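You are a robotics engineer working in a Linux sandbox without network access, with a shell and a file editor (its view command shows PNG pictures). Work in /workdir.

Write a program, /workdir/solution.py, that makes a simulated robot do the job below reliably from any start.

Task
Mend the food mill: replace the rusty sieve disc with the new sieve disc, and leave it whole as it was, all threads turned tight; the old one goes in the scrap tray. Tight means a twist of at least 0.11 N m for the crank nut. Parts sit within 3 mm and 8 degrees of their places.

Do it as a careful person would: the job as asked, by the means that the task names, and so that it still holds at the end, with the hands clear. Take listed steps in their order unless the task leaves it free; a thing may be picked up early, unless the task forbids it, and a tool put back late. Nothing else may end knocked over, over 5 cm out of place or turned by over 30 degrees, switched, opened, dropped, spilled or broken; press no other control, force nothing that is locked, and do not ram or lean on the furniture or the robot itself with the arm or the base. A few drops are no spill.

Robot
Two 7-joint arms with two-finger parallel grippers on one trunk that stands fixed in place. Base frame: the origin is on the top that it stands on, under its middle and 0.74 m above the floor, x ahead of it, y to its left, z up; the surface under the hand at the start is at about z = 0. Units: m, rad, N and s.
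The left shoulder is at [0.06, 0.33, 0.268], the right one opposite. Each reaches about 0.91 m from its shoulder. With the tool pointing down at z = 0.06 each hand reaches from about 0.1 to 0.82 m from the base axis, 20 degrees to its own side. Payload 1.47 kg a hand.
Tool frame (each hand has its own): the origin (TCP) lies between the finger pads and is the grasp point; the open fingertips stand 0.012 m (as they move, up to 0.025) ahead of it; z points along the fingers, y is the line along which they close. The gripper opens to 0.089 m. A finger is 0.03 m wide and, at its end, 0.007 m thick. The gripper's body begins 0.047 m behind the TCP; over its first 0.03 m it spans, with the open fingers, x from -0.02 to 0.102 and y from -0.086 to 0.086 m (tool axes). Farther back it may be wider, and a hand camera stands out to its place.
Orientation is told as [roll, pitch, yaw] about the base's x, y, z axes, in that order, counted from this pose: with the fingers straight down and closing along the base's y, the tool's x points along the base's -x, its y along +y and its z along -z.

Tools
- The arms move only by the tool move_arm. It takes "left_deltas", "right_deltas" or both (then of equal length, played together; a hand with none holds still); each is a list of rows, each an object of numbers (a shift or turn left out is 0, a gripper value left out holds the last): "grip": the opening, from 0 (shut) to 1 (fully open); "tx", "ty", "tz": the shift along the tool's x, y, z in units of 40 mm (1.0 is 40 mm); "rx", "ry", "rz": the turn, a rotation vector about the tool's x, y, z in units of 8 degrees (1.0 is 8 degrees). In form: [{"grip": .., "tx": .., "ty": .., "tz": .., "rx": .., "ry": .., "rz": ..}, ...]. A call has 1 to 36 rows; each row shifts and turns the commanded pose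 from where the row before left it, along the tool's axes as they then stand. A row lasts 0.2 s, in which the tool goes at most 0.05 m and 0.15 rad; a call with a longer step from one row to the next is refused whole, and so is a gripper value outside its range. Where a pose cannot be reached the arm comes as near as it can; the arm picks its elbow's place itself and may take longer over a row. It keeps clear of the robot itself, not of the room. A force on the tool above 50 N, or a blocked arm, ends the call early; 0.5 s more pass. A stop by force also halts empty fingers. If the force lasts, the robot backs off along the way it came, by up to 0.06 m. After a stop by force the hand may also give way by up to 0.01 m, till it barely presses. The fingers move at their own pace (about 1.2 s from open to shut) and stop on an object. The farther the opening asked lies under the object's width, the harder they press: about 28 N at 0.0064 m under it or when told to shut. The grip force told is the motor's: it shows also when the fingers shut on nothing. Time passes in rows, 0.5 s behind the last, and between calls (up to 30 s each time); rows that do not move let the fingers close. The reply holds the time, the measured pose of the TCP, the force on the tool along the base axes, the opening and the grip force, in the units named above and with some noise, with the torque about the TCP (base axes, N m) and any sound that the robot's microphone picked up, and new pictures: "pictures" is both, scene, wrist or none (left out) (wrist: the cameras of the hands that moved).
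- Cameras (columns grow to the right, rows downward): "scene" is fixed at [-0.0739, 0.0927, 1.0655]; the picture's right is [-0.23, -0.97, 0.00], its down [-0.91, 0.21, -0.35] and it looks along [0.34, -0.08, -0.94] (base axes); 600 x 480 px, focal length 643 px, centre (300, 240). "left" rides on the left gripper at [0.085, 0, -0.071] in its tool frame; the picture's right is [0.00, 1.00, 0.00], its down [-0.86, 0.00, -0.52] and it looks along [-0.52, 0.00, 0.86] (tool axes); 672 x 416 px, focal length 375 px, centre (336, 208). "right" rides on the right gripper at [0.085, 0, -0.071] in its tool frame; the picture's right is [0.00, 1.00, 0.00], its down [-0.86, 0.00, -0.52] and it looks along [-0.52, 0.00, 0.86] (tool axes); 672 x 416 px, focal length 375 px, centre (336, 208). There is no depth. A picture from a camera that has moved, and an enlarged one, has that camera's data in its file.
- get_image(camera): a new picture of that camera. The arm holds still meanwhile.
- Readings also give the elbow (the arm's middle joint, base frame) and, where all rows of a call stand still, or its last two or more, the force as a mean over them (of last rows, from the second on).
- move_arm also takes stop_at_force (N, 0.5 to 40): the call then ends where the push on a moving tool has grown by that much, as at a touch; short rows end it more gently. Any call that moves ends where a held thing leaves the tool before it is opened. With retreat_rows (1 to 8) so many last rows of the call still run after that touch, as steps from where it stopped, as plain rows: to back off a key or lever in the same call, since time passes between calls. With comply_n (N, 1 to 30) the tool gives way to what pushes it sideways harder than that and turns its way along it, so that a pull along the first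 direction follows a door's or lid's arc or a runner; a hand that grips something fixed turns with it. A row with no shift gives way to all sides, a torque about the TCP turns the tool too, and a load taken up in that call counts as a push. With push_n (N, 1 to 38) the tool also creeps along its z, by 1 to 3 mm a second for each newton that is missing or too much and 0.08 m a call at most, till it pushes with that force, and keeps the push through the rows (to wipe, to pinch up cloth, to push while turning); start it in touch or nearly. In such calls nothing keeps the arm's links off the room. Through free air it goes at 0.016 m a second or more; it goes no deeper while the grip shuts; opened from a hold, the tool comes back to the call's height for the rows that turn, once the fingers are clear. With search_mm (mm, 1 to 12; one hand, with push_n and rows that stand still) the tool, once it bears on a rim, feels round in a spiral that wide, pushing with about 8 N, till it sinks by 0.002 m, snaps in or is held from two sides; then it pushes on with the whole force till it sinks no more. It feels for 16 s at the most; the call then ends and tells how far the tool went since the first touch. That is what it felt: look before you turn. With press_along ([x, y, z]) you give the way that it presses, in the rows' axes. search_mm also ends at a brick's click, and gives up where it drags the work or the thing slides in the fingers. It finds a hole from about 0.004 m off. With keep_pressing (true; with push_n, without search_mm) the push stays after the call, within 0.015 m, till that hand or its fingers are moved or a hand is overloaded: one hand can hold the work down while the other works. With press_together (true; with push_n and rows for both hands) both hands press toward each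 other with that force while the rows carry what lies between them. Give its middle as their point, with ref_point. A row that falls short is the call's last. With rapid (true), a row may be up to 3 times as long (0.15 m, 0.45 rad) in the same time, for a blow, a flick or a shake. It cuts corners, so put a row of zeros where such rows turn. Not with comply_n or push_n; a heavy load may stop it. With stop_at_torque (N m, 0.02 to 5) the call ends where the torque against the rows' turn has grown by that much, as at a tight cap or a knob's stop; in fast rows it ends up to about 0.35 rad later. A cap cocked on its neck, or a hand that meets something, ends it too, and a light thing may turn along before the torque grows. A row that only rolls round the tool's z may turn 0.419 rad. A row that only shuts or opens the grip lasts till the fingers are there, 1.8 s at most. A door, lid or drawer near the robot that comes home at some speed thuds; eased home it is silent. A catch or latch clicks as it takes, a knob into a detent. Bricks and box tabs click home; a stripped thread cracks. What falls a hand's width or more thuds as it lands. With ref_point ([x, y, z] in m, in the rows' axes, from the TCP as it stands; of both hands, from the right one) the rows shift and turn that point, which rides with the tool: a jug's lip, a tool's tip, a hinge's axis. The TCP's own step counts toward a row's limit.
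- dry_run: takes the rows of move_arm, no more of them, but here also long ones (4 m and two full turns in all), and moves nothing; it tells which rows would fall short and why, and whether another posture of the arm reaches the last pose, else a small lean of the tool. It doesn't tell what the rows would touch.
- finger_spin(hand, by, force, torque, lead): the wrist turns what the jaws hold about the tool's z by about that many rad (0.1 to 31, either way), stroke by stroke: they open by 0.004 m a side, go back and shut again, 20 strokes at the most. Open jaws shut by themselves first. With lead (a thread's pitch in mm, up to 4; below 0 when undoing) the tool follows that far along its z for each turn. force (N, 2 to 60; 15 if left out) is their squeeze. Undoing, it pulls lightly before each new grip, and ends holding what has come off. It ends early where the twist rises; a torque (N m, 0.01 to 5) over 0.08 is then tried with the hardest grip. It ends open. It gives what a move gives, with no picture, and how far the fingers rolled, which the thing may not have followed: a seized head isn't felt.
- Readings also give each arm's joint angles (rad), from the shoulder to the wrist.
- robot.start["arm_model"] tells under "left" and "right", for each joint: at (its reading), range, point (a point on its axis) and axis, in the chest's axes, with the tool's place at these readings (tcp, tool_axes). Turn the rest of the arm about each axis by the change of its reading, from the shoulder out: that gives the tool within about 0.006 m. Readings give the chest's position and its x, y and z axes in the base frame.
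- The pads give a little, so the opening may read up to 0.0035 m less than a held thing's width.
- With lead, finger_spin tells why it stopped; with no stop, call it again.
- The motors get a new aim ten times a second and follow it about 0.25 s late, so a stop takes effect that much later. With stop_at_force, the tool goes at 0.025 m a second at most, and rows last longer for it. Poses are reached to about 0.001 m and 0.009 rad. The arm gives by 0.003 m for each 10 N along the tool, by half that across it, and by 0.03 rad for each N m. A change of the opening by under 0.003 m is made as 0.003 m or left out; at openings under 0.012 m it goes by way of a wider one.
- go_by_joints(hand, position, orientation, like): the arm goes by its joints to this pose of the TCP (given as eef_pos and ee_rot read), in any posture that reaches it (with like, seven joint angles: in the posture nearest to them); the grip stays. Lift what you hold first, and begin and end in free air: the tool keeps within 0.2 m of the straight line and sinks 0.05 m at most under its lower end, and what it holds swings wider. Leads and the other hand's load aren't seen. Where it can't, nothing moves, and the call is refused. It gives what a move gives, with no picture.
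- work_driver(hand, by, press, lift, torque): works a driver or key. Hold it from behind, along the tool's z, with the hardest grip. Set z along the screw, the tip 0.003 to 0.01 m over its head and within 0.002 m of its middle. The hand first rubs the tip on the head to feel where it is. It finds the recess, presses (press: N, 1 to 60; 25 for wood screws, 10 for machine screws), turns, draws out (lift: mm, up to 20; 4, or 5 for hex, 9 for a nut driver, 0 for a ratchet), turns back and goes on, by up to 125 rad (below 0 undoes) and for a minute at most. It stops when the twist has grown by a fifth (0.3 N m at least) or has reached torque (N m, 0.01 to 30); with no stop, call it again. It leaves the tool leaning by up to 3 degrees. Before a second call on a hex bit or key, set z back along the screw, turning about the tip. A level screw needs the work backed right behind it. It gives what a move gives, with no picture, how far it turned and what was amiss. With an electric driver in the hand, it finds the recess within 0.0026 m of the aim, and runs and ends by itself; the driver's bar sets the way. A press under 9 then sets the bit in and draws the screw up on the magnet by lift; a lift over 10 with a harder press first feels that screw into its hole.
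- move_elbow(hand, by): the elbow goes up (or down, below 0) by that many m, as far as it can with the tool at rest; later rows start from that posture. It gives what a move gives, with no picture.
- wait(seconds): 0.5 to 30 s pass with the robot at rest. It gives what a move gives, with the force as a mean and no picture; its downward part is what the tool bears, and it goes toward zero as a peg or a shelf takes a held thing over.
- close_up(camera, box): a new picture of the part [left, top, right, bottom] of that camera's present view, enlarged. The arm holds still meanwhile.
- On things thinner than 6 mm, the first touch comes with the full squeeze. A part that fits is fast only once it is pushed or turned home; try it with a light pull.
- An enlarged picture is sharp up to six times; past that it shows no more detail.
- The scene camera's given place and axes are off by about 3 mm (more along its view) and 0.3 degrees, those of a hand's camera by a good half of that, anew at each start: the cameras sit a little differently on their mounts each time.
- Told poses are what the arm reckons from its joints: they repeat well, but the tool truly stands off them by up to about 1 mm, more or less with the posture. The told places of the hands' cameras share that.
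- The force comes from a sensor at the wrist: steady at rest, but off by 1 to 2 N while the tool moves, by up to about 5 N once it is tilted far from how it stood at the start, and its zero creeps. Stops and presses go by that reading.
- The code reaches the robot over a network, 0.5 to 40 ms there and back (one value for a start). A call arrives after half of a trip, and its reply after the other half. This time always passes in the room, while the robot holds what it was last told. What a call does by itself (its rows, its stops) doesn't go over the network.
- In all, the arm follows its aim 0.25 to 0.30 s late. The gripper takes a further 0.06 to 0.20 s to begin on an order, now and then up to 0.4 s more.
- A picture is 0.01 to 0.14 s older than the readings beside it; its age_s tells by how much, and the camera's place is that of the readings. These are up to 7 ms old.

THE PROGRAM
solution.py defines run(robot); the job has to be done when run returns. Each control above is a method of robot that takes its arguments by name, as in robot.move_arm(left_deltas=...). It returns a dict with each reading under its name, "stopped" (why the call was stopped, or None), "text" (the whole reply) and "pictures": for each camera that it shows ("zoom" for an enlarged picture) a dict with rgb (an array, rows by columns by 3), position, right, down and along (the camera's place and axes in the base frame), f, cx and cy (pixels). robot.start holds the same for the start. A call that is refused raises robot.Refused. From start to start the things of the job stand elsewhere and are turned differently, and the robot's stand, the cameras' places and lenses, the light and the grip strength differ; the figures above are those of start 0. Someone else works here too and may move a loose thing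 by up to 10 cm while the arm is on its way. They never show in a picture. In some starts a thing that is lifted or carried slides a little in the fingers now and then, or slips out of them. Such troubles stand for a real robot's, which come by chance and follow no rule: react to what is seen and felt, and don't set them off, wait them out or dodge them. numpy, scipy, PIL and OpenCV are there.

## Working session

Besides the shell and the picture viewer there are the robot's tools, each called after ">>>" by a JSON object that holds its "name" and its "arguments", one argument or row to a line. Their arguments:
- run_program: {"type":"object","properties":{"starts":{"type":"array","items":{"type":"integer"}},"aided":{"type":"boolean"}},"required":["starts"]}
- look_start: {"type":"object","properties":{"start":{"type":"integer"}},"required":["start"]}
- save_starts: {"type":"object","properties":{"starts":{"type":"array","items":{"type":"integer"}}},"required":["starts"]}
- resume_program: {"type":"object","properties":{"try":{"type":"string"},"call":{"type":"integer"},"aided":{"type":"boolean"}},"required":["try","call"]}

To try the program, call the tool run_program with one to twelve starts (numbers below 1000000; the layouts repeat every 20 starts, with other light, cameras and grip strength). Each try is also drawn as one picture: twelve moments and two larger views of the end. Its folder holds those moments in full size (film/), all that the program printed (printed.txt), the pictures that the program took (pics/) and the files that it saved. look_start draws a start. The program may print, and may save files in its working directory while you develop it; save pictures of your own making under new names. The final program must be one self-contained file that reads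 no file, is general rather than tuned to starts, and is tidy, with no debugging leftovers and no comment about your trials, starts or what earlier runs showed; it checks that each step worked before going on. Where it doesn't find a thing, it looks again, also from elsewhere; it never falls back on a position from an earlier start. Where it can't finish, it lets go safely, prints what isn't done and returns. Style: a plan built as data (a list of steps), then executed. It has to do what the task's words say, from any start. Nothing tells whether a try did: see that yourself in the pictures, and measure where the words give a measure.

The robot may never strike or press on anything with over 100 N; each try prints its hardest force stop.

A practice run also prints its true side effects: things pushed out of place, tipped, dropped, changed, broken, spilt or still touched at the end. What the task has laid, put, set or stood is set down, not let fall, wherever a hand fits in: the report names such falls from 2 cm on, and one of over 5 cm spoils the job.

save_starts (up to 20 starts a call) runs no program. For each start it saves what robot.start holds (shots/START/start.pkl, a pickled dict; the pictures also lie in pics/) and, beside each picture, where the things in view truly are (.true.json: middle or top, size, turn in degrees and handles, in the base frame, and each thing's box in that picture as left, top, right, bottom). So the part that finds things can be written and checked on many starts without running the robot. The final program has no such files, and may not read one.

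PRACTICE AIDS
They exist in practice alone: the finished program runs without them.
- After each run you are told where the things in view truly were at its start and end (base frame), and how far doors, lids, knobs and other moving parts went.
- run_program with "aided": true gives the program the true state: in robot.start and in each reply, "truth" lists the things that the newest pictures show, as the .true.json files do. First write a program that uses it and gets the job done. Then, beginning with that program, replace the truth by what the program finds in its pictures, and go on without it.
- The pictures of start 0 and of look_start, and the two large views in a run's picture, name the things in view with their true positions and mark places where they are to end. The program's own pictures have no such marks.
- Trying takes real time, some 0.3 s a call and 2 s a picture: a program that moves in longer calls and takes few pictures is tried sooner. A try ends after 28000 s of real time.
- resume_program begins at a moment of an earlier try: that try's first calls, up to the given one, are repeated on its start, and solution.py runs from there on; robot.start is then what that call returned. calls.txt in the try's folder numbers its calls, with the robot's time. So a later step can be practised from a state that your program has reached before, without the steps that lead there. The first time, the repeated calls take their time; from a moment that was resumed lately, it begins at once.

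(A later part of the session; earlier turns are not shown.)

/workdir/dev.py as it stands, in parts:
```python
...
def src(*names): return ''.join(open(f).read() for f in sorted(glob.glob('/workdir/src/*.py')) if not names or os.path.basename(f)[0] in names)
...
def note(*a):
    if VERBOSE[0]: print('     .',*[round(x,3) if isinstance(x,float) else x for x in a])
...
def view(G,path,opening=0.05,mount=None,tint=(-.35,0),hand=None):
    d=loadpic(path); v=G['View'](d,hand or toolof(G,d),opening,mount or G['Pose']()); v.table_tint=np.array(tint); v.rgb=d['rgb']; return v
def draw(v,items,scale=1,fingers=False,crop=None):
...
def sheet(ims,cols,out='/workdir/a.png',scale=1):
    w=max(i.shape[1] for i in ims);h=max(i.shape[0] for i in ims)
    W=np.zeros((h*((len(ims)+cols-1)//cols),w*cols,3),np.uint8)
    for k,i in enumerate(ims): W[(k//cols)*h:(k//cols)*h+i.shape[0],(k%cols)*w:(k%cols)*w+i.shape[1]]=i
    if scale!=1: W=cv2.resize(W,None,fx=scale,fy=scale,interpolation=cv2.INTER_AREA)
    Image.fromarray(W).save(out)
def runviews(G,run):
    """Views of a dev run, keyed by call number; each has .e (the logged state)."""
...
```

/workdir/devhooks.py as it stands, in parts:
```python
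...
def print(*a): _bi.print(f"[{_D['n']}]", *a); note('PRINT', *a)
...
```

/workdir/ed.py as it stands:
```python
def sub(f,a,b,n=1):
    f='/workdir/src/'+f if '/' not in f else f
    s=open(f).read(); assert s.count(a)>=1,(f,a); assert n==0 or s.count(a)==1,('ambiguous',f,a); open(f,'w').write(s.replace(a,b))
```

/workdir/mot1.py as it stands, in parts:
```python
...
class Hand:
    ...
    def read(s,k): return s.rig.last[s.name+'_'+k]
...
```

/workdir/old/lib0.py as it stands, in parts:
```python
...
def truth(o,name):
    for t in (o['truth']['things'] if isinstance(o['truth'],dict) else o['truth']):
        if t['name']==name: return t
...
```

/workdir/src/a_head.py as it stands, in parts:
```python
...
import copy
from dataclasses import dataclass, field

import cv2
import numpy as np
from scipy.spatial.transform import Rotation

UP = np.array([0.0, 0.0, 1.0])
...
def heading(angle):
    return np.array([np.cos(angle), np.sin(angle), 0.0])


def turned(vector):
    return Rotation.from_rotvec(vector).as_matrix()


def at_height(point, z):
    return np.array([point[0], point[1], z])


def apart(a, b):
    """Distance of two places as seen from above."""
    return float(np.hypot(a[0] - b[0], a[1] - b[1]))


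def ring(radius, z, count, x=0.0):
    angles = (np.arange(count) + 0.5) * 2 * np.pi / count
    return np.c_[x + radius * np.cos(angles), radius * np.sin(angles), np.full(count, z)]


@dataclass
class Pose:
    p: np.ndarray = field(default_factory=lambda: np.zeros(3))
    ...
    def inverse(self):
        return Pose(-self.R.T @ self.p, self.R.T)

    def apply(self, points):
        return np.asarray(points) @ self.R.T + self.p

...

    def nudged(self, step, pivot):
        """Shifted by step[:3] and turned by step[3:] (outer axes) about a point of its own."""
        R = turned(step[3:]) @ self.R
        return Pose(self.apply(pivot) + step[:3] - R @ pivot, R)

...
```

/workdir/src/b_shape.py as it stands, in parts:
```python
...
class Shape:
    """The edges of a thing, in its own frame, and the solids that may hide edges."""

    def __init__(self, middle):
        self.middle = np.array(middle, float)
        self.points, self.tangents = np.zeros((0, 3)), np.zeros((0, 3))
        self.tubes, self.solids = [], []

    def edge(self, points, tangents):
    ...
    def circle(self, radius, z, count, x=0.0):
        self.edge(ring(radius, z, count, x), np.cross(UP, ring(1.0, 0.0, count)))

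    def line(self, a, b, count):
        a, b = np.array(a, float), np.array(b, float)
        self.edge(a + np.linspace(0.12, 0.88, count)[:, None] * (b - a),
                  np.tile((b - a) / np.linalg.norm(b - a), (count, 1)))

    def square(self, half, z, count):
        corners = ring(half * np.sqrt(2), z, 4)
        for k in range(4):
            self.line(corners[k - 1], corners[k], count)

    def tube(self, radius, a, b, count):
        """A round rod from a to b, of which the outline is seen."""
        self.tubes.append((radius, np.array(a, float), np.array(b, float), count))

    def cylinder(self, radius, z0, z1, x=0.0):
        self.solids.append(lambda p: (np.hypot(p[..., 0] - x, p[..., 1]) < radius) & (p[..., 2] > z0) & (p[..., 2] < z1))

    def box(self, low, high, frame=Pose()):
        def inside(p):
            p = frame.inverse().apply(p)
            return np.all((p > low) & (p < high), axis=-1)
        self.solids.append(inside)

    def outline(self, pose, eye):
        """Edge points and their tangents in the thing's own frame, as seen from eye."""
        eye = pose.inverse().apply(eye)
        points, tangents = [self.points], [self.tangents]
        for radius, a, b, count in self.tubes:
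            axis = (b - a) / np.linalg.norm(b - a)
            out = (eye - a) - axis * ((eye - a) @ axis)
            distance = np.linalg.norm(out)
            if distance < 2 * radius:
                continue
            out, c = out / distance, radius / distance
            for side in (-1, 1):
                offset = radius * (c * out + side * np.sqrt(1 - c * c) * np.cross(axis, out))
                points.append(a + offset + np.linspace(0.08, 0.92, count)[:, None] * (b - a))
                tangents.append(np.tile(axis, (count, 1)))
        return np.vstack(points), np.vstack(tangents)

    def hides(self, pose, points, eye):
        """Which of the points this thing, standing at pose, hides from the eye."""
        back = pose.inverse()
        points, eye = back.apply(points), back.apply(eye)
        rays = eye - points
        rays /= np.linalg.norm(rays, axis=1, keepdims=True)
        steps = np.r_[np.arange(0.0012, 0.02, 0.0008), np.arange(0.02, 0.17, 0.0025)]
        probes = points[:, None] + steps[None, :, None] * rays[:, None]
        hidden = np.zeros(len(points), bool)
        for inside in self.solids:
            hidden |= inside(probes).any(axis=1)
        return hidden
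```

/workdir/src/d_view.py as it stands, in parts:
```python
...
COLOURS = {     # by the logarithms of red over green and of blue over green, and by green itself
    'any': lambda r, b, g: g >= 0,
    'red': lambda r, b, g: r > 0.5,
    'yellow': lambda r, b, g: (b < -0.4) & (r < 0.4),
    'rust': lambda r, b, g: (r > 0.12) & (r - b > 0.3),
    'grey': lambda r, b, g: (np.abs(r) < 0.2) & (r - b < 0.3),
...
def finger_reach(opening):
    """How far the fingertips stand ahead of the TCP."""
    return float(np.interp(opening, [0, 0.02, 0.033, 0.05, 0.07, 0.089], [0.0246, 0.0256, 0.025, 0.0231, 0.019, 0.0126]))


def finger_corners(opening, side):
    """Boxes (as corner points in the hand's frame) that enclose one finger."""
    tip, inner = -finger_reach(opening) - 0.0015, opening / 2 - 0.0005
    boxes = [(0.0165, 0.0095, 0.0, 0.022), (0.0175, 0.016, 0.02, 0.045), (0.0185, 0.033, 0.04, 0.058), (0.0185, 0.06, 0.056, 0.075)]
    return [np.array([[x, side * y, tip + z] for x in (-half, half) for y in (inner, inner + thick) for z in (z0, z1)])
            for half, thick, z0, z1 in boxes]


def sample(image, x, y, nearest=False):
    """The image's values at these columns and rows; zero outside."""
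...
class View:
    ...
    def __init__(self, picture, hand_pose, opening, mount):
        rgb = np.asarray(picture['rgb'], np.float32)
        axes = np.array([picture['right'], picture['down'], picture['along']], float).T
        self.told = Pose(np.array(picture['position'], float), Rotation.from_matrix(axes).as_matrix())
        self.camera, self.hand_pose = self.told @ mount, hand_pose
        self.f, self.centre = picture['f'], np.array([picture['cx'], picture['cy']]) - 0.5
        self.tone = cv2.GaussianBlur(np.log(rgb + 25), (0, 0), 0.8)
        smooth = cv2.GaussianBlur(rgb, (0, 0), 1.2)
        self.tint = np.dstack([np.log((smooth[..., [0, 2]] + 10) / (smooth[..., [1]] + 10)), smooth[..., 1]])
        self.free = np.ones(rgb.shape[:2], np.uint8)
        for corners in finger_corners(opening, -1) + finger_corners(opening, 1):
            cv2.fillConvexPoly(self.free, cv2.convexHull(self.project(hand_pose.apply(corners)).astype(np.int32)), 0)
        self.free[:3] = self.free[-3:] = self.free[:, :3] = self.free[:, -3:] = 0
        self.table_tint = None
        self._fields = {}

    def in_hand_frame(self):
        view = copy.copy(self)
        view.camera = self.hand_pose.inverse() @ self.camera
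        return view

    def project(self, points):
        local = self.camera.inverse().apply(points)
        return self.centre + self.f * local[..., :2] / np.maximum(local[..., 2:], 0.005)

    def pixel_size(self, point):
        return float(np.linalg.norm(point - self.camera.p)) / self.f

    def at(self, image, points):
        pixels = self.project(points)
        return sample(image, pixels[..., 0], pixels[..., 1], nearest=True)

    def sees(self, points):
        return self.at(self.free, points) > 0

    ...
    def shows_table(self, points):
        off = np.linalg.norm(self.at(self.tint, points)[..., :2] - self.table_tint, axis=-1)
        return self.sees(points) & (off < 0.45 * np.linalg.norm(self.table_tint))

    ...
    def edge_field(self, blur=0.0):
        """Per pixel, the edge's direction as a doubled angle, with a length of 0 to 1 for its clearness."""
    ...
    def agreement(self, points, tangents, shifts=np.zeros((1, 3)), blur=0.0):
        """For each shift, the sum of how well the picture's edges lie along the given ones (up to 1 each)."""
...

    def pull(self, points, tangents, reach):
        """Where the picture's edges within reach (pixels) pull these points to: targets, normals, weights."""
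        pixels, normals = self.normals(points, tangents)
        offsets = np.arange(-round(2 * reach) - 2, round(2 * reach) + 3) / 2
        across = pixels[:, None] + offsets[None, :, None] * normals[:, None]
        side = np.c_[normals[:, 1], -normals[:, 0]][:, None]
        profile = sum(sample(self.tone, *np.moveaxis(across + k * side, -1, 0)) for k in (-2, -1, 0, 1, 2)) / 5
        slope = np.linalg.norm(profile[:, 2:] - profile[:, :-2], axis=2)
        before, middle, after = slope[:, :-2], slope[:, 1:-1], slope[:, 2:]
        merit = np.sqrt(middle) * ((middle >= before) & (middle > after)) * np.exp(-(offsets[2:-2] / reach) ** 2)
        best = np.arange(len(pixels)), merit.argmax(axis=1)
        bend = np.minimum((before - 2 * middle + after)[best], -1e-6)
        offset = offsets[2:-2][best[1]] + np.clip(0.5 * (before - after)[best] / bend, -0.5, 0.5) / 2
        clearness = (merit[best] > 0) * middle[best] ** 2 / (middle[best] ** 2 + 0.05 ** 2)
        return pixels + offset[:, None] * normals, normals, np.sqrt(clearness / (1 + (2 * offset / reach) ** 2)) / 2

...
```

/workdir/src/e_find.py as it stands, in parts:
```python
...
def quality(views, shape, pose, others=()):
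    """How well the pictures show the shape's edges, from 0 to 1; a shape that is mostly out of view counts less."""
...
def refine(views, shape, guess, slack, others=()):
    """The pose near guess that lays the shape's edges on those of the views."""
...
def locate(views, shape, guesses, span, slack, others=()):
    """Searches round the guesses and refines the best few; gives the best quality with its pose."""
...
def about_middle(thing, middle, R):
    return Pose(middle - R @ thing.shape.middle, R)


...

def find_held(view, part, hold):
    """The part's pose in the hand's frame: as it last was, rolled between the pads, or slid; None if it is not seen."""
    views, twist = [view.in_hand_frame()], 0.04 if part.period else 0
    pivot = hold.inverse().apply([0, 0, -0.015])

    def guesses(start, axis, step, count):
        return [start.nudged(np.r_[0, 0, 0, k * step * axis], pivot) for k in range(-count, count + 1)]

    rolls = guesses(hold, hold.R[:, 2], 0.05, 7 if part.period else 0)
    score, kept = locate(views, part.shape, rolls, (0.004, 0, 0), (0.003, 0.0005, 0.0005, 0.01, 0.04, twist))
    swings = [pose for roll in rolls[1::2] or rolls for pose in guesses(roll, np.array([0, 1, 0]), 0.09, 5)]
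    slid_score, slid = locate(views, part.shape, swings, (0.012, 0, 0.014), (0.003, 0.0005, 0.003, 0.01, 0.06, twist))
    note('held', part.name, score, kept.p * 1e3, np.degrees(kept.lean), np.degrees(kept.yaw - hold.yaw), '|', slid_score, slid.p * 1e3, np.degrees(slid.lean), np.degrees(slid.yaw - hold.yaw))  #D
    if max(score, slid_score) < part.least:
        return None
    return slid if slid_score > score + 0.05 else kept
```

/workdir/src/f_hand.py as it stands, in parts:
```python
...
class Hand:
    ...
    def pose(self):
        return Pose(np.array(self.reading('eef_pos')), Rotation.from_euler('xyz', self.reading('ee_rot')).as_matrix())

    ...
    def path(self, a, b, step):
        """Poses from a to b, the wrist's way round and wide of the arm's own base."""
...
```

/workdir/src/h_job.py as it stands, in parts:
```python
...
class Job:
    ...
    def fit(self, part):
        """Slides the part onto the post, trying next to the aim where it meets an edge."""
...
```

>>> {"name": "resume_program", "arguments": {
  "try": "031_start19",
  "call": 253,
  "aided": true
}}

```text
start 19: the program ran to its end; ended at 577 s after 22 calls; force stops 0; side effects: mill crank is still touched; mill nut is still touched; picture: runs/032_start19/film.png
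truly, at the start (base frame, m): food mill bowl middle [0.212, -0.048, 0.059], turned -103.0 degrees; sieve disc middle [0.37, -0.336, 0.01], turned -23.0 degrees; mill paddle middle [0.189, -0.105, 0.07], turned -103.0 degrees; mill crank middle [0.185, -0.128, 0.11], turned -103.0 degrees; crank nut middle [0.192, -0.096, 0.117], turned -103.0 degrees; rusty sieve disc middle [0.192, -0.096, 0.042], turned -103.0 degrees; scrap tray inside top [0.25, 0.22, 0.004], turned -90.0 degrees; leaflet middle [0.535, -0.016, 0.133], turned -88.0 degrees
truly, at the end (base frame, m): food mill bowl middle [0.214, -0.049, 0.059], turned -102.0 degrees; sieve disc middle [0.195, -0.097, 0.042], turned 19.0 degrees; mill paddle middle [0.19, -0.104, 0.07], turned -124.0 degrees; mill crank middle [0.176, -0.125, 0.107], turned -124.0 degrees; crank nut middle [0.195, -0.097, 0.121], turned -11.0 degrees; rusty sieve disc middle [0.25, 0.222, 0.014], turned -63.0 degrees; scrap tray inside top [0.25, 0.22, 0.004], turned -90.0 degrees; leaflet middle [0.535, -0.014, 0.133], turned -88.0 degrees; scrap tray middle [0.25, 0.22, 0.01], turned -90.0 degrees
] [1.023, -0.597, 0.028, 2.843, 0.01, 0.899, 1.976] [-0.1, 0.0, -0.5]
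[256] wound [195.5 -97.  137.6] [-0.52 -0.23 -0.  ] [1.944, -0.899, -0.892, 2.796, -0.744, 1.145, -2.142] [0.0, -0.1, -0.5]
[257] still [195.6 -97.  137.7] [-0.52 -0.23 -0.  ] [1.943, -0.899, -0.892, 2.796, -0.742, 1.145, -2.138] [0.0, 0.1, -0.4]
[258] shut [195.6 -97.  137.7] [-0.52 -0.23 -0.  ] [1.943, -0.899, -0.892, 2.796, -0.744, 1.145, -2.138] [0.3, -0.1, -0.1]
[259] stroke [195.5 -97.1 136.7] [-0.11  0.29 -0.  ] [0.988, -0.595, 0.065, 2.85, 0.04, 0.888, 2.117] [0.9, 0.3, 0.5]
[260] still [195.5 -97.1 136.7] [-0.11  0.29 -0.  ] [0.99, -0.595, 0.061, 2.85, 0.038, 0.888, 2.115] [0.3, 0.4, -0.2]
[261] open [195.4 -97.2 136.7] [-0.11  0.29 -0.  ] [0.99, -0.595, 0.061, 2.85, 0.038, 0.888, 2.115] [0.1, 0.1, -0.5]
[262] still [195.5 -97.1 136.7] [-0.11  0.29 -0.  ] [0.99, -0.595, 0.061, 2.85, 0.038, 0.888, 2.115] [0.1, 0.1, -0.5]
[263] wound [195.  -96.5 136.6] [-0.52 -0.17 -0.  ] [1.937, -0.888, -0.888, 2.798, -0.738, 1.133, -2.122] [0.1, 0.0, -0.4]
[264] still [195.  -96.6 136.5] [-0.52 -0.23 -0.  ] [1.937, -0.887, -0.887, 2.798, -0.738, 1.133, -2.121] [0.1, 0.1, -0.3]
[265] shut [195.2 -96.9 136.6] [-0.57 -0.23  0.  ] [1.936, -0.887, -0.887, 2.798, -0.738, 1.133, -2.121] [1.5, -1.7, 0.1]
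[266] stroke [195.2 -96.9 135.4] [0.11 0.63 0.  ] [0.979, -0.586, 0.075, 2.847, 0.044, 0.888, 2.115] [0.4, 0.3, -0.4]
[267] still [195.2 -96.9 135.4] [0.11 0.63 0.  ] [0.979, -0.586, 0.075, 2.847, 0.044, 0.888, 2.115] [0.3, 0.2, -0.4]
[268] open [195.2 -96.9 135.4] [0.11 0.63 0.  ] [0.979, -0.586, 0.075, 2.847, 0.044, 0.887, 2.115] [0.0, 0.3, -0.4]
[269] still [195.2 -96.9 135.4] [0.11 0.63 0.  ] [0.979, -0.586, 0.075, 2.847, 0.044, 0.887, 2.115] [0.0, 0.3, -0.4]
[270] wound [195.2 -96.9 135. ] [-0.52 -0.29 -0.  ] [1.93, -0.883, -0.887, 2.803, -0.738, 1.124, -2.119] [-0.1, 0.3, -0.4]
[271] still [195.3 -96.9 135.1] [-0.52 -0.29 -0.  ] [1.93, -0.883, -0.887, 2.803, -0.738, 1.124, -2.117] [-0.1, 0.4, -0.2]
[272] shut [195.2 -96.9 135.1] [-0.52 -0.29 -0.  ] [1.93, -0.881, -0.887, 2.803, -0.737, 1.124, -2.117] [-0.4, 0.6, 0.0]
[273] stroke [195.  -96.6 134.1] [-0.    0.57  0.  ] [0.991, -0.585, 0.065, 2.85, 0.035, 0.88, 2.129] [0.1, 0.1, 0.0]
[274] still [195.  -96.6 134.1] [-0.    0.63 -0.  ] [0.991, -0.585, 0.065, 2.85, 0.035, 0.88, 2.129] [0.2, 0.1, -0.1]
[275] {'name': 'food mill bowl', 'centre': [0.214, -0.049, 0.059], 'size': [0.292, 0.2, 0.118], 'yaw': -102.0, 'tilt': 0, 'foot_top_z': [0.0, 0.119]}
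```

```bash
cd /workdir
grep -h "STOP" runs/*/log.txt runs/022*/printed.txt | cut -c1-170 | sed 's/\[[0-9 s]*\]//' | sort | uniq -c | sort -rn | head -12
cat > t6.py <<'E'
from dev import *
G={'note':note}; exec(src('a','b','c','d','e'),G)
ims=[]
V=runviews(G,'022_start7')
for n in (95,98,104):
    v=V(n); t=v.truth.get('mill crank'); print(n,t and (t['centre'],t['tilt']))
    if t: ims.append(draw(v,[],3,crop=(t['centre'],(520,420))))
V=runviews(G,'030_start4')
for n,k in ((198,'sieve disc'),(225,'crank nut'),(202,'mill paddle')):
    v=V(n); t=v.truth.get(k); print(n,t and (t['centre'],t['tilt']))
    if t: ims.append(draw(v,[],{'crank nut':6,'sieve disc':1.5}.get(k,3),crop=(t['centre'],(520,420))))
sheet(ims,3)
E
python3 t6.py
```

```text
      1    STOP move_arm stopped in row 1 (right hand): the held thing left the tool; the commanded pose is now the measured one
95 ([0.328, -0.09, 0.057], 126)
98 ([0.328, -0.09, 0.057], 126)
104 ([0.442, 0.074, 0.078], 140)
198 ([0.322, -0.032, 0.059], 88)
225 ([0.342, 0.323, 0.014], 11)
202 ([0.447, -0.477, 0.034], 0)
```

View /workdir/a.png

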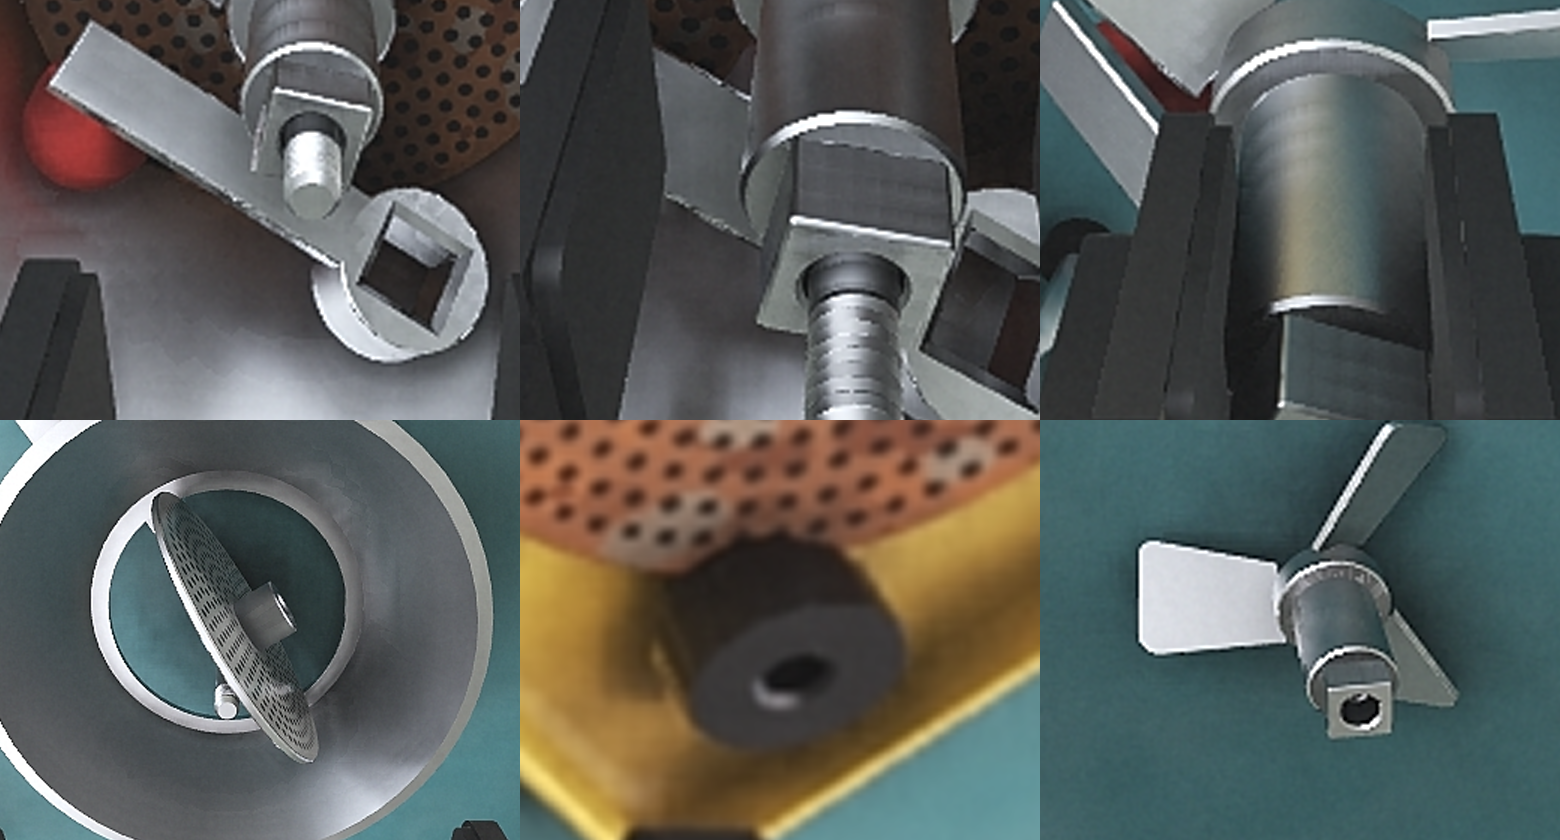

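```bash
cd /workdir; cat > t6.py <<'E'
from dev import *
G={'note':note}; exec(src('a','b','c','d','e'),G)
ims=[]
for run in ('018_start4','019_start4'):
    try: V=runviews(G,run)
    except Exception as e: print(run,e); continue
    for n in V.ns:
        t=V.E[n][0]['truth'].get('crank nut')
        if t and t['tilt']>30:
            v=V(n); print(run,n,t['centre'],t['tilt'],t['yaw'])
            im=draw(v,[],4,crop=(t['centre'],(390,330))); ims.append(np.clip((im/255.)**0.6*255,0,255).astype(np.uint8))
V=runviews(G,'031_start2')
for n in V.ns:
    v=V(n)
    if v.part is G['NUT'] or (v.hand_pose.p[2]<0.04 and len(ims)<8 and G['NUT'] in v.lying and np.linalg.norm(v.lying[G['NUT']].p-v.hand_pose.p)<.04):
        im=draw(v,[],3,crop=(v.hand_pose.apply([0,0,-.019]),(390,330))); ims.append(np.clip((im/255.)**0.6*255,0,255).astype(np.uint8))
sheet(ims[:8],4)
E
python3 t6.py
```

```text
018_start4 51 [0.348, -0.019, 0.051] 140 -63.0
018_start4 55 [0.348, -0.019, 0.051] 140 -63.0
018_start4 59 [0.348, -0.019, 0.051] 140 -63.0
018_start4 63 [0.348, -0.019, 0.051] 140 -63.0
018_start4 67 [0.348, -0.019, 0.051] 140 -63.0
018_start4 71 [0.348, -0.019, 0.051] 140 -63.0
018_start4 75 [0.348, -0.019, 0.051] 140 -63.0
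018_start4 79 [0.348, -0.019, 0.051] 140 -63.0
019_start4 list index out of range
```

View /workdir/a.png

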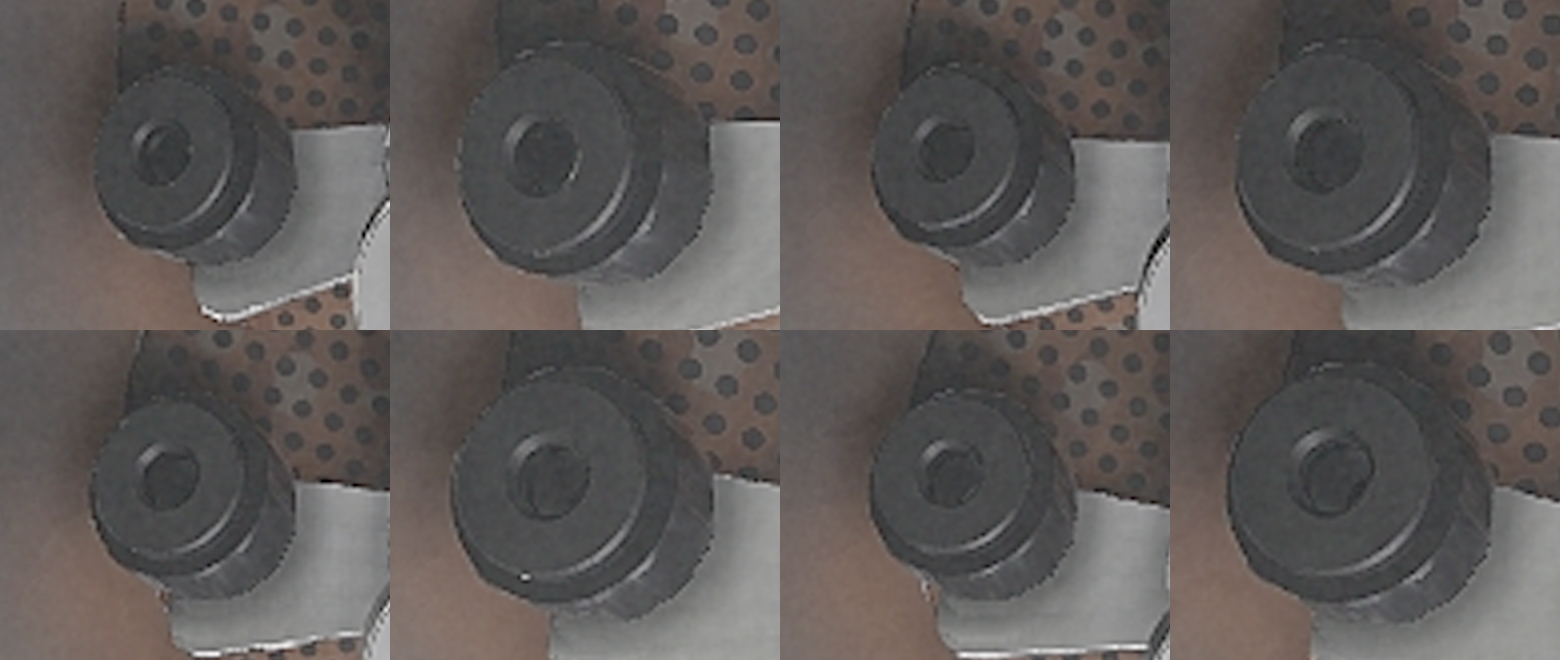

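```bash
cd /workdir; cp -r src old/src_v2; python3 - <<'E'
from ed import sub
sub('a_head.py','from dataclasses import dataclass, field\n','from dataclasses import dataclass, field\nfrom functools import cached_property\n')
sub('a_head.py','''@dataclass
class Pose:''','''def lattice(low, high, step):
    """Points that fill a box, at most step apart."""
    axes = [np.linspace(a, b, int(np.ceil(abs(b - a) / step)) + 1) for a, b in zip(low, high)]
    return np.stack(np.meshgrid(*axes), -1).reshape(-1, 3)


@dataclass
class Pose:''')
sub('a_head.py','''    def nudged(self''','''    def backed(self, by):
        """Shifted along its own z."""
        return Pose(self.p + by * self.R[:, 2], self.R)

    def nudged(self''')
sub('b_shape.py','''    def __init__(self, middle):
        self.middle = np.array(middle, float)
        self.points, self.tangents = np.zeros((0, 3)), np.zeros((0, 3))
        self.tubes, self.solids = [], []
''','''    def __init__(self, middle=(0, 0, 0)):
        self.middle = np.array(middle, float)
        self.points, self.tangents = np.zeros((0, 3)), np.zeros((0, 3))
        self.tubes, self.solids = [], []

    @cached_property
    def underside(self):
        """The further edges that show from below."""
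        return Shape()
''')
sub('b_shape.py','''        points, tangents = [self.points], [self.tangents]
''','''        sides = [self, self.underside] if eye[2] < 0 else [self]
        points, tangents = [side.points for side in sides], [side.tangents for side in sides]
''')
sub('b_shape.py','''        return hidden
''','''        return hidden

    @cached_property
    def cloud(self):
        """Points that fill the thing, 3 mm apart."""
        edges = np.vstack([self.points, self.underside.points])
        grid = lattice(edges.min(axis=0) - 0.003, edges.max(axis=0) + 0.003, 0.0015)
        grid = grid[np.any([inside(grid) for inside in self.solids], axis=0)]
        return np.vstack([edges, grid[np.unique(np.floor(grid / 0.003), axis=0, return_index=True)[1]]])

    @cached_property
    def aspects(self):
        """Directions all round, each with 48 of the edge points (from the middle) and tangents that show from there."""
        heights, angles = np.linspace(-0.995, 0.995, 160), 2.4 * np.arange(160)
        directions = np.c_[np.sqrt(1 - heights ** 2)[:, None] * np.c_[np.cos(angles), np.sin(angles)], heights]
        edges = []
        for eye in self.middle + 0.3 * directions:
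            points, tangents = self.outline(Pose(), eye)
            shown = np.flatnonzero(~self.hides(Pose(), points, eye))
            shown = shown[np.linspace(0, len(shown) - 1, 48).astype(int)]
            edges.append(np.vstack([points[shown] - self.middle, tangents[shown]]))
        return directions.astype(np.float32), np.array(edges, np.float32)
''')
E
cat > src/c_things.py <<'E'
# ---------------------------------------------------------------- the things of the job
# Each has its origin on its axis, level with its underside. The mill's handle points along its -x.

RIM_Z, RIM_RADIUS, POST_TOP, PITCH = 0.0922, 0.0919, 0.119, 0.00125
TRAY_FLOOR = 0.004
PADS = np.array([0, 0, -0.019])     # where the pads meet a part, in the hand's frame


def rim_shape():
    shape = Shape((0, 0, RIM_Z))
    shape.circle(RIM_RADIUS, RIM_Z, 110)
    shape.circle(0.0867, RIM_Z, 110)
    shape.cylinder(0.004, 0.03, POST_TOP)
    return shape


def handle_shape():
    shape = Shape((0, 0, RIM_Z))
    shape.tube(0.011, (-0.115, 0, 0.0815), (-0.198, 0, 0.0815), 16)
    for y in (-0.01, 0.01):
        shape.line((-0.093, y, 0.0833), (-0.111, y, 0.0833), 4)
    return shape


def mill_cloud():
    """Points all over the top of the empty mill: its bowl, the bar across its bottom, its post and its handle."""
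    bowl = [ring(radius, np.interp(radius, (0.061, 0.0877), (0.032, RIM_Z)), 300) for radius in np.arange(0.054, 0.092, 0.0015)]
    return np.vstack(bowl + [lattice((-0.054, -0.006, 0.032), (0.054, 0.006, 0.032), 0.002),
                             lattice((-0.003, -0.003, POST_TOP), (0.003, 0.003, POST_TOP), 0.002),
                             lattice((-0.205, -0.01, RIM_Z), (-0.092, 0.01, RIM_Z), 0.002)])


def tray_shape():
    shape = Shape((0, 0, 0.02))
    shape.square(0.0798, 0.02, 24)
    shape.square(0.0772, 0.02, 16)
    shape.underside.square(0.0798, 0.0, 4)
    shape.box((-0.078, -0.078, 0.0), (0.078, 0.078, TRAY_FLOOR))
    return shape


def disc_shape():
    shape = Shape((0, 0, 0.008))
    shape.circle(0.0589, 0.0035, 90)
    shape.circle(0.011, 0.0035, 16)
    shape.circle(0.011, 0.02, 24)
    shape.circle(0.0045, 0.02, 12)
    shape.tube(0.011, (0, 0, 0.0035), (0, 0, 0.02), 4)
    shape.underside.circle(0.0589, 0.0, 90)
    shape.underside.circle(0.0045, 0.0, 12)
    shape.cylinder(0.0585, 0.0003, 0.0031)
    shape.cylinder(0.0106, 0.0003, 0.0197)
    return shape


def paddle_shape():
    shape = Shape((0, 0, 0.03))
    shape.circle(0.015, 0.018, 20)
    shape.circle(0.015, 0.0257, 30)
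    shape.tube(0.015, (0, 0, 0.018), (0, 0, 0.0257), 3)
    shape.tube(0.011, (0, 0, 0.0257), (0, 0, 0.0578), 10)
    shape.circle(0.011, 0.0578, 24)
    shape.square(0.0075, 0.0578, 5)
    shape.square(0.0075, 0.068, 9)
    shape.circle(0.0045, 0.068, 12)
    for corner in ring(0.0075 * np.sqrt(2), 0.0578, 4):
        shape.line(corner, at_height(corner, 0.068), 3)
    shape.cylinder(0.0146, 0.018, 0.0254)
    shape.cylinder(0.0106, 0.025, 0.0575)
    shape.box((-0.0072, -0.0072, 0.057), (0.0072, 0.0072, 0.0677))
    for k in range(3):
        blade = Pose.at((0, 0, 0.0136), k * 2 * np.pi / 3) @ Pose(R=turned([0.76, 0, 0]))
        corners = blade.apply([(0.014, -0.009, 0), (0.0507, -0.0167, 0), (0.0507, 0.0154, 0), (0.014, 0.0145, 0)])
        for a, b, count in zip(corners, corners[1:], (9, 6, 9)):
            shape.line(a, b, count)
        shape.box((0.014, -0.008, -0.0006), (0.049, 0.013, 0.0006), blade)
    return shape


def crank_shape():
    shape = Shape((0.03, 0, 0.01))
    shape.circle(0.0163, 0.0014, 30)
    shape.circle(0.0164, 0.014, 44)
    shape.tube(0.0164, (0, 0, 0.0014), (0, 0, 0.014), 4)
    shape.square(0.0081, 0.014, 8)
    shape.underside.square(0.0081, 0.0, 8)
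    for y in (-0.008, 0.008):
        shape.line((0.012, y, 0.004), (0.068, y, 0.004), 14)
        shape.underside.line((0.012, y, 0.0), (0.073, y, 0.0), 14)
    shape.underside.line((0.0735, -0.008, 0.0), (0.0735, 0.008, 0.0), 5)
    shape.tube(0.0126, (0.0656, 0, 0.02), (0.0656, 0, 0.03), 4)
    shape.circle(0.0108, 0.0325, 14, x=0.0656)
    shape.cylinder(0.0159, 0.0017, 0.0137)
    shape.cylinder(0.0118, 0.016, 0.0305, x=0.0656)
    shape.cylinder(0.0065, 0.0003, 0.017, x=0.0656)
    shape.box((0, -0.0077, 0.0003), (0.073, 0.0077, 0.0037))
    return shape


def nut_shape():
    shape = Shape((0, 0, 0.0085))
    shape.circle(0.0143, 0.017, 40)
    shape.circle(0.0143, 0.0036, 24)
    shape.circle(0.0043, 0.016, 12)
    shape.tube(0.0146, (0, 0, 0.0036), (0, 0, 0.017), 5)
    shape.underside.circle(0.012, 0.0, 30)
    shape.underside.circle(0.0043, 0.0, 12)
    shape.cylinder(0.0135, 0.004, 0.0157)
    return shape


@dataclass
class Hold:
    """A way to hold a part."""
    pose: Pose              # the part's, in the hand's frame
    width: float            # between the fingers
    cost: float


def grips_round(centre, width, count=42):
    """Grips, as (centre, line of closing, width), from all sides across an upright cylinder."""
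    return [(np.array(centre), heading(angle), width) for angle in np.linspace(0.5 * np.pi, 2.5 * np.pi, count, endpoint=False)]


def grips_on_faces(centres, width):
    return [(np.array(centre), side * UP, width) for centre in centres for side in (-1, 1)]


def holds_by(grips, swings, shifts, cost=0.0):
    """The holds that come of swinging a part about the line of closing and shifting it between the pads."""
    holds, easiest_up = [], turned([0, -0.28, 0]) @ UP      # the hand can lean farther with its camera upward
    for centre, closing, width in grips:
        back = heading(0) if closing[2] else UP
        for swing in swings:
            R = turned([0, swing, 0]) @ np.array([np.cross(closing, back), closing, back])
            beyond_righting = max(0.0, np.arccos(np.clip(R[:, 2] @ easiest_up, -1, 1)) - 0.8)
            holds += [Hold(Pose(PADS + shift - R @ centre, R), width,
                           cost + 0.5 * Pose(R=R).tilt + 1.5 * beyond_righting + 15 * np.linalg.norm(shift)) for shift in shifts]
    return holds


@dataclass(eq=False)
class Thing:
    name: str
    shape: Shape
    radius: float           # round the shape's middle
    fill: float             # the share of that circle that it covers
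    colour: str
    patch: np.ndarray       # points on it that have that colour
    least: float            # the quality from which on a fit counts
    period: float = 0.0     # the turn after which it looks the same; 0 if it is round
    grips: list = ()        # those that it is fitted with
    other_grips: list = ()
    seat_z: float = 0.0     # its underside's height in the mill
    entry_z: float = POST_TOP   # that height where it begins to slide on
    play: float = 0.0012    # how far it may be off there

    @cached_property
    def true_holds(self):
        return holds_by(self.grips, (0, -0.17, 0.17), [np.zeros(3)])

    @cached_property
    def all_holds(self):
        swings, shifts = np.radians(np.arange(0, 360, 12)), [np.array([x, 0, z]) for x in (0, -0.008, 0.008) for z in (0, -0.003, 0.006)]
        return holds_by(self.grips[::2] if len(self.grips) > 2 else self.grips, swings, shifts) + holds_by(self.other_grips, swings, shifts, 0.3)

    def is_held_true(self, pose):
        """Whether it can be fitted with this pose in the hand's frame."""
        return pose.tilt < 0.3 and bool(np.all(np.abs(pose.apply(self.grips[0][0]) - PADS) < (0.012, 0.004, 0.012)))


RIM, HANDLE, MILL_CLOUD = rim_shape(), handle_shape(), mill_cloud()
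TRAY = Thing('scrap tray', tray_shape(), 0.11, 0.65, 'yellow', tray_shape().points[::2] * [0.99, 0.99, 1], 0.5, np.pi / 2)
OLD_DISC, NEW_DISC = (Thing(name, disc_shape(), 0.06, 0.9, colour, ring(0.045, 0.0035, 40), least, 0.0,
                            grips_round((0, 0, 0.013), 0.0215), grips_on_faces(ring(0.048, 0.0018, 24), 0.003), seat_z=0.032)
                      for name, colour, least in (('rusty sieve disc', 'rust', 0.38), ('new sieve disc', 'grey', 0.5)))
PADDLE = Thing('paddle', paddle_shape(), 0.055, 0.25, 'any', ring(0.006, 0.068, 8), 0.42, 2 * np.pi,
               grips_round((0, 0, 0.045), 0.0218), seat_z=0.036, entry_z=POST_TOP - 0.018)
CRANK = Thing('crank', crank_shape(), 0.05, 0.25, 'red', ring(0.005, 0.03, 8, x=0.0656), 0.52, 2 * np.pi,
              grips_round((0, 0, 0.009), 0.0329, 2), grips_round((0, 0, 0.009), 0.0329, 18) + grips_round((0.0656, 0, 0.025), 0.0252, 18),
              seat_z=0.094, entry_z=0.104, play=0.0006)
NUT = Thing('crank nut', nut_shape(), 0.017, 0.8, 'black', ring(0.01, 0.017, 12), 0.4, 0.0,
            grips_round((0, 0, 0.0085), 0.0287), grips_on_faces([(0, 0, 0.0085)], 0.017), seat_z=0.1087)
STACK = (NEW_DISC, PADDLE, CRANK, NUT)


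E
python3 - <<'E'
import sys; sys.path.insert(0,'/workdir')
from ed import sub
sub('d_view.py','''def finger_corners(opening, side):
    """Boxes (as corner points in the hand's frame) that enclose one finger."""
    tip, inner = -finger_reach(opening) - 0.0015, opening / 2 - 0.0005
    boxes = [(0.0165, 0.0095, 0.0, 0.022), (0.0175, 0.016, 0.02, 0.045), (0.0185, 0.033, 0.04, 0.058), (0.0185, 0.06, 0.056, 0.075)]
    return [np.array([[x, side * y, tip + z] for x in (-half, half) for y in (inner, inner + thick) for z in (z0, z1)])
            for half, thick, z0, z1 in boxes]
''','''def finger_boxes(opening):
    """Boxes, by two corners in the hand's frame, that enclose the fingers."""
    tip, inner = -finger_reach(opening) - 0.0015, opening / 2 - 0.0005
    boxes = [(0.0165, 0.0095, 0.0, 0.022), (0.0175, 0.016, 0.02, 0.045), (0.0185, 0.033, 0.04, 0.058), (0.0185, 0.06, 0.056, 0.075)]
    return [((-half, side * inner, tip + z0), (half, side * (inner + thick), tip + z1)) for side in (1, -1) for half, thick, z0, z1 in boxes]
''')
sub('d_view.py','''        for corners in finger_corners(opening, -1) + finger_corners(opening, 1):
            cv2.fillConvexPoly(self.free, cv2.convexHull(self.project(hand_pose.apply(corners)).astype(np.int32)), 0)
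''','''        for box in finger_boxes(opening):
            corners = self.project(hand_pose.apply(lattice(*box, 1.0)))
            cv2.fillConvexPoly(self.free, cv2.convexHull(corners.astype(np.int32)), 0)
''')
sub('d_view.py','''    def pull(self''','''    def agreements(self, shape, middles, turns, blur):
        """For many poses at once, given by the shape's middle and a rotation matrix each: the mean agreement."""
        directions, edges = shape.aspects
        middles, turns = self.camera.inverse().apply(middles).astype(np.float32), (self.camera.R.T @ turns).astype(np.float32)
        means = []
        for chunk in np.array_split(np.arange(len(middles)), len(middles) // 2000 + 1):
            aspect = (-np.einsum('ni,nij->nj', middles[chunk], turns[chunk]) @ directions.T).argmax(axis=1)
            points, tangents = np.split(turns[chunk] @ edges[aspect].transpose(0, 2, 1), 2, axis=2)
            points += middles[chunk, :, None]
            x, y = (points[:, k] / np.maximum(points[:, 2], np.float32(0.005)) for k in (0, 1))
            dx, dy = tangents[:, 0] - x * tangents[:, 2], tangents[:, 1] - y * tangents[:, 2]
            found = sample(self.edge_field(blur), float(self.f) * x + float(self.centre[0]), float(self.f) * y + float(self.centre[1]))
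            means.append(((found[..., 0] * (dy * dy - dx * dx) - found[..., 1] * 2 * dx * dy) / (dx * dx + dy * dy + 1e-6)).mean(axis=1))
        return np.concatenate(means)

    def pull(self''')
E
grep -n "width\|grip_z" src/e_find.py; cat ed.py
```

```text
def sub(f,a,b,n=1):
    f='/workdir/src/'+f if '/' not in f else f
    s=open(f).read(); assert s.count(a)>=1,(f,a); assert n==0 or s.count(a)==1,('ambiguous',f,a); open(f,'w').write(s.replace(a,b))
```

```bash
cd /workdir; python3 - <<'E'
from ed import sub
sub('c_things.py','''            beyond_righting = max(0.0, np.arccos(np.clip(R[:, 2] @ easiest_up, -1, 1)) - 0.8)
''','''            beyond_righting = max(0.0, np.arccos(np.clip(R[:, 2] @ easiest_up, -1, 1)) - 0.8)
''')
s=open('src/e_find.py').read()
i=s.index('def find_held(')
s=s[:i]+'''def find_held(view, part, hold):
    """The part's pose in the hand's frame: as it last was, rolled between the pads, or slid; None if it is not seen."""
    views, twist = [view.in_hand_frame()], 0.04 if part.period else 0
    pivot = hold.inverse().apply(PADS)

    def guesses(start, axis, step, count):
        return [start.nudged(np.r_[0, 0, 0, k * step * axis], pivot) for k in range(-count, count + 1)]

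    rolls = guesses(hold, hold.R[:, 2], 0.05, 7 if part.period else 0)
    best = locate(views, part.shape, rolls, (0.004, 0, 0), (0.003, 0.0005, 0.0005, 0.01, 0.04, twist))
    for count in (5, 18):
        if count == 5 or best[0] < part.least + 0.1:
            swings = [pose for roll in rolls[1::2] or rolls for pose in guesses(roll, np.array([0, 1, 0]), 0.09, count)]
            slid = locate(views, part.shape, swings, (0.012, 0, 0.014), (0.003, 0.0005, 0.003, 0.01, 0.06, twist))
            note('held', part.name, best[0], best[1].p * 1e3, np.degrees(best[1].lean), np.degrees(best[1].yaw - hold.yaw), '|', slid[0], slid[1].p * 1e3, np.degrees(slid[1].lean), np.degrees(slid[1].yaw - hold.yaw))  #D
            best = slid if slid[0] > best[0] + 0.05 else best
    return best[1] if best[0] > part.least else None


def coloured(views, part, points, may_hide=0):
    """Those of the points at which two views or more show the part's colour, and the others do not tell against it."""
    seen = np.array([view.sees(points) for view in views])
    shown = seen & [COLOURS[part.colour](*view.at(view.tint, points).T) & ~view.shows_table(points) for view in views]
    return points[shown.sum(axis=0) >= np.maximum(2, seen.sum(axis=0) - may_hide)]


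def breed(views, part, anchors, on_table):
    """Tries the part in random attitudes with its colour at the anchors, and climbs from the best to a few good poses."""
    random, shape, count = np.random.default_rng(len(anchors)), part.shape, min(200000, 2000 * len(anchors))
    turns = Rotation.random(count, random_state=random).as_matrix()
    middles = random.choice(anchors, count) + random.uniform(-0.002, 0.002, (count, 3))
    middles += np.einsum('nij,nj->ni', turns, shape.middle - random.choice(part.patch, count))
    if on_table:
        outermost = shape.cloud[ConvexHull(shape.cloud).vertices[::3]] - shape.middle
        middles[:, 2] = -(turns[:, 2].astype(np.float32) @ outermost.T.astype(np.float32)).min(axis=1)

    def scores(middles, turns, spread):
        return sum(view.agreements(shape, middles, turns, round(spread / view.pixel_size(anchors[0])) / 2) for view in views)

    order = np.argsort(-scores(middles, turns, min(0.008, 0.25 * part.radius)))
    middles, turns = middles[order], turns[order]
    for spread, count in ((0.005, 3000), (0.004, 1500), (0.003, 800), (0.002, 400), (0.0015, 250), (0.001, 150), (0.001, 100)):
        steps = random.normal(0, 0.6 * spread, (count, 24, 6)) * (np.arange(24) > 0)[:, None]
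        middles = (middles[:count, None] + steps[:len(middles), :, :3]).reshape(-1, 3)
        turns = turned(steps[:len(turns), :, 3:].reshape(-1, 3) / (0.7 * part.radius)) @ np.repeat(turns[:count], 24, axis=0)
        found = scores(middles, turns, spread).reshape(-1, 24)
        order = (24 * np.arange(len(found)) + found.argmax(axis=1))[np.argsort(-found.max(axis=1))]
        middles, turns = middles[order], turns[order]
    poses = []
    for middle, R in zip(middles, turns):
        pose = about_middle(part, middle, R)
        if len(poses) < 8 and all(np.linalg.norm(pose.p - other.p) + 0.02 * np.linalg.norm((R - other.R)[:, 2 * (not part.period):]) > 0.006 for other in poses):
            poses.append(pose)
    return poses


def find_fallen(views, part, near, span, mill, others, guesses=()):
    """The part's pose, however it lies in the mill or on the table within span of near; None if it is not seen."""
    def in_mill(points):
        return np.linalg.norm((points - mill.p)[:, :2], axis=1) < RIM_RADIUS + 0.015

    guesses = list(guesses)
    inside = mill.p + lattice((-0.11, -0.11, 0.035), (0.11, 0.11, 0.14), 0.004)
    outside = at_height(near, 0.0) + lattice((-span, -span, 0.005), (span, span, min(0.06, 2 * part.radius)), 0.005)
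    outside = outside[~in_mill(outside) & (np.linalg.norm(mill.inverse().apply(outside)[:, :2] / (0.07, 0.02) + (2.2, 0), axis=1) > 1)]
    for anchors, on_table in ((coloured(views, part, inside[in_mill(inside)], may_hide=1), False), (coloured(views, part, outside), True)):
        note('anchors', len(anchors))  #D
        guesses += breed(views, part, anchors, on_table) if len(anchors) else []
    fits = []
    for guess in guesses:
        pose = refine(views, part.shape, guess, (0.003, 0.003, 0.003, 0.1, 0.1, 0.1), others)
        if pose.apply(part.shape.cloud)[:, 2].min() > -0.005:
            fits.append((quality(views, part.shape, pose, others), pose))
    note('fallen', part.name, [(round(s, 2), p.p.round(3), round(np.degrees(p.tilt))) for s, p in sorted(fits, key=lambda f: -f[0])[:6]])  #D
    score, pose = max(fits, key=lambda fit: fit[0], default=(0, None))
    return pose if score > part.least - 0.05 else None


'''
open('src/e_find.py','w').write(s)
sub('a_head.py','from scipy.spatial.transform import Rotation\n','from scipy.spatial import ConvexHull\nfrom scipy.spatial.transform import Rotation\n')
E
cat > t7.py <<'E'
from dev import *
import sys
G={'note':note}; exec(src('a','b','c','d','e'),G); globals().update({k:v for k,v in G.items() if k[0]!='_'})
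def others(v,part): return [(k.shape,v.mill@p) for k,p in v.fitted.items() if k is not part]+[(RIM,v.mill)]
TN={NEW_DISC:'sieve disc',PADDLE:'mill paddle',CRANK:'mill crank',NUT:'crank nut',OLD_DISC:'rusty sieve disc'}
CASES=[('030_start4',(196,198,200),NEW_DISC),('030_start4',(202,204,206),CRANK),('030_start4',(202,204,206),PADDLE),('030_start4',(223,225,227),NUT)]
if __name__=='__main__':
  ims=[]
  for run,ns,part in CASES:
    V=runviews(G,run); vs=[V(n) for n in ns if n in V.E]; t0=time.time()
    t=next(v.truth[TN[part]] for v in vs if TN[part] in v.truth)
    pose=find_fallen(vs,part,vs[0].hand_pose.p,0.22,vs[0].mill,others(vs[0],part))
    print(part.name,len(vs),t['centre'],t['tilt'],'->',pose and (pose.apply(part.shape.middle),np.degrees(pose.tilt)),round(time.time()-t0,1),'s')
    ims.append(draw(vs[1],[(part.shape,pose)],2,crop=(t['centre'],(390,330))))
  sheet(ims,4)
E
python3 t7.py
```

```text
     . anchors 23348
     . anchors 2246
     . fallen new sieve disc [(0.54, array([ 0.308, -0.03 ,  0.034]), 176), (0.54, array([ 0.308, -0.03 ,  0.037]), 175), (0.53, array([ 0.305, -0.029,  0.041]), 170), (0.52, array([ 0.305, -0.03 ,  0.025]), 167), (0.51, array([ 0.301, -0.031,  0.035]), 171), (0.49, array([ 0.309, -0.027,  0.031]), 160)]
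new sieve disc 3 [0.322, -0.032, 0.059] 88 -> (array([ 0.3073, -0.0302,  0.0261]), np.float64(175.87553201903458)) 4.3 s
     . anchors 0
     . anchors 0
     . fallen crank []
crank 2 [0.35, -0.404, 0.017] 0 -> None 0.1 s
     . anchors 0
     . anchors 75
     . fallen paddle [(0.29, array([ 0.4  , -0.393,  0.067]), 148), (0.28, array([ 0.399, -0.393,  0.067]), 150), (0.26, array([ 0.371, -0.365,  0.073]), 165), (0.24, array([ 0.406, -0.39 ,  0.058]), 140)]
paddle 2 [0.447, -0.477, 0.034] 0 -> None 1.6 s
     . anchors 0
     . anchors 0
     . fallen crank nut []
crank nut 3 [0.342, 0.323, 0.014] 11 -> None 0.1 s
```

```bash
cd /workdir; cat > t6.py <<'E'
from t7 import *
V=runviews(G,'030_start4'); print(V.ns)
ims=[draw(V(n),[],0.75) for n in V.ns if n>=196]
sheet(ims[:12],3)
E
python3 t6.py
```

```text
[153, 156, 165, 168, 177, 180, 184, 187, 194, 196, 198, 200, 202, 204, 209, 213, 223, 225, 227]
```

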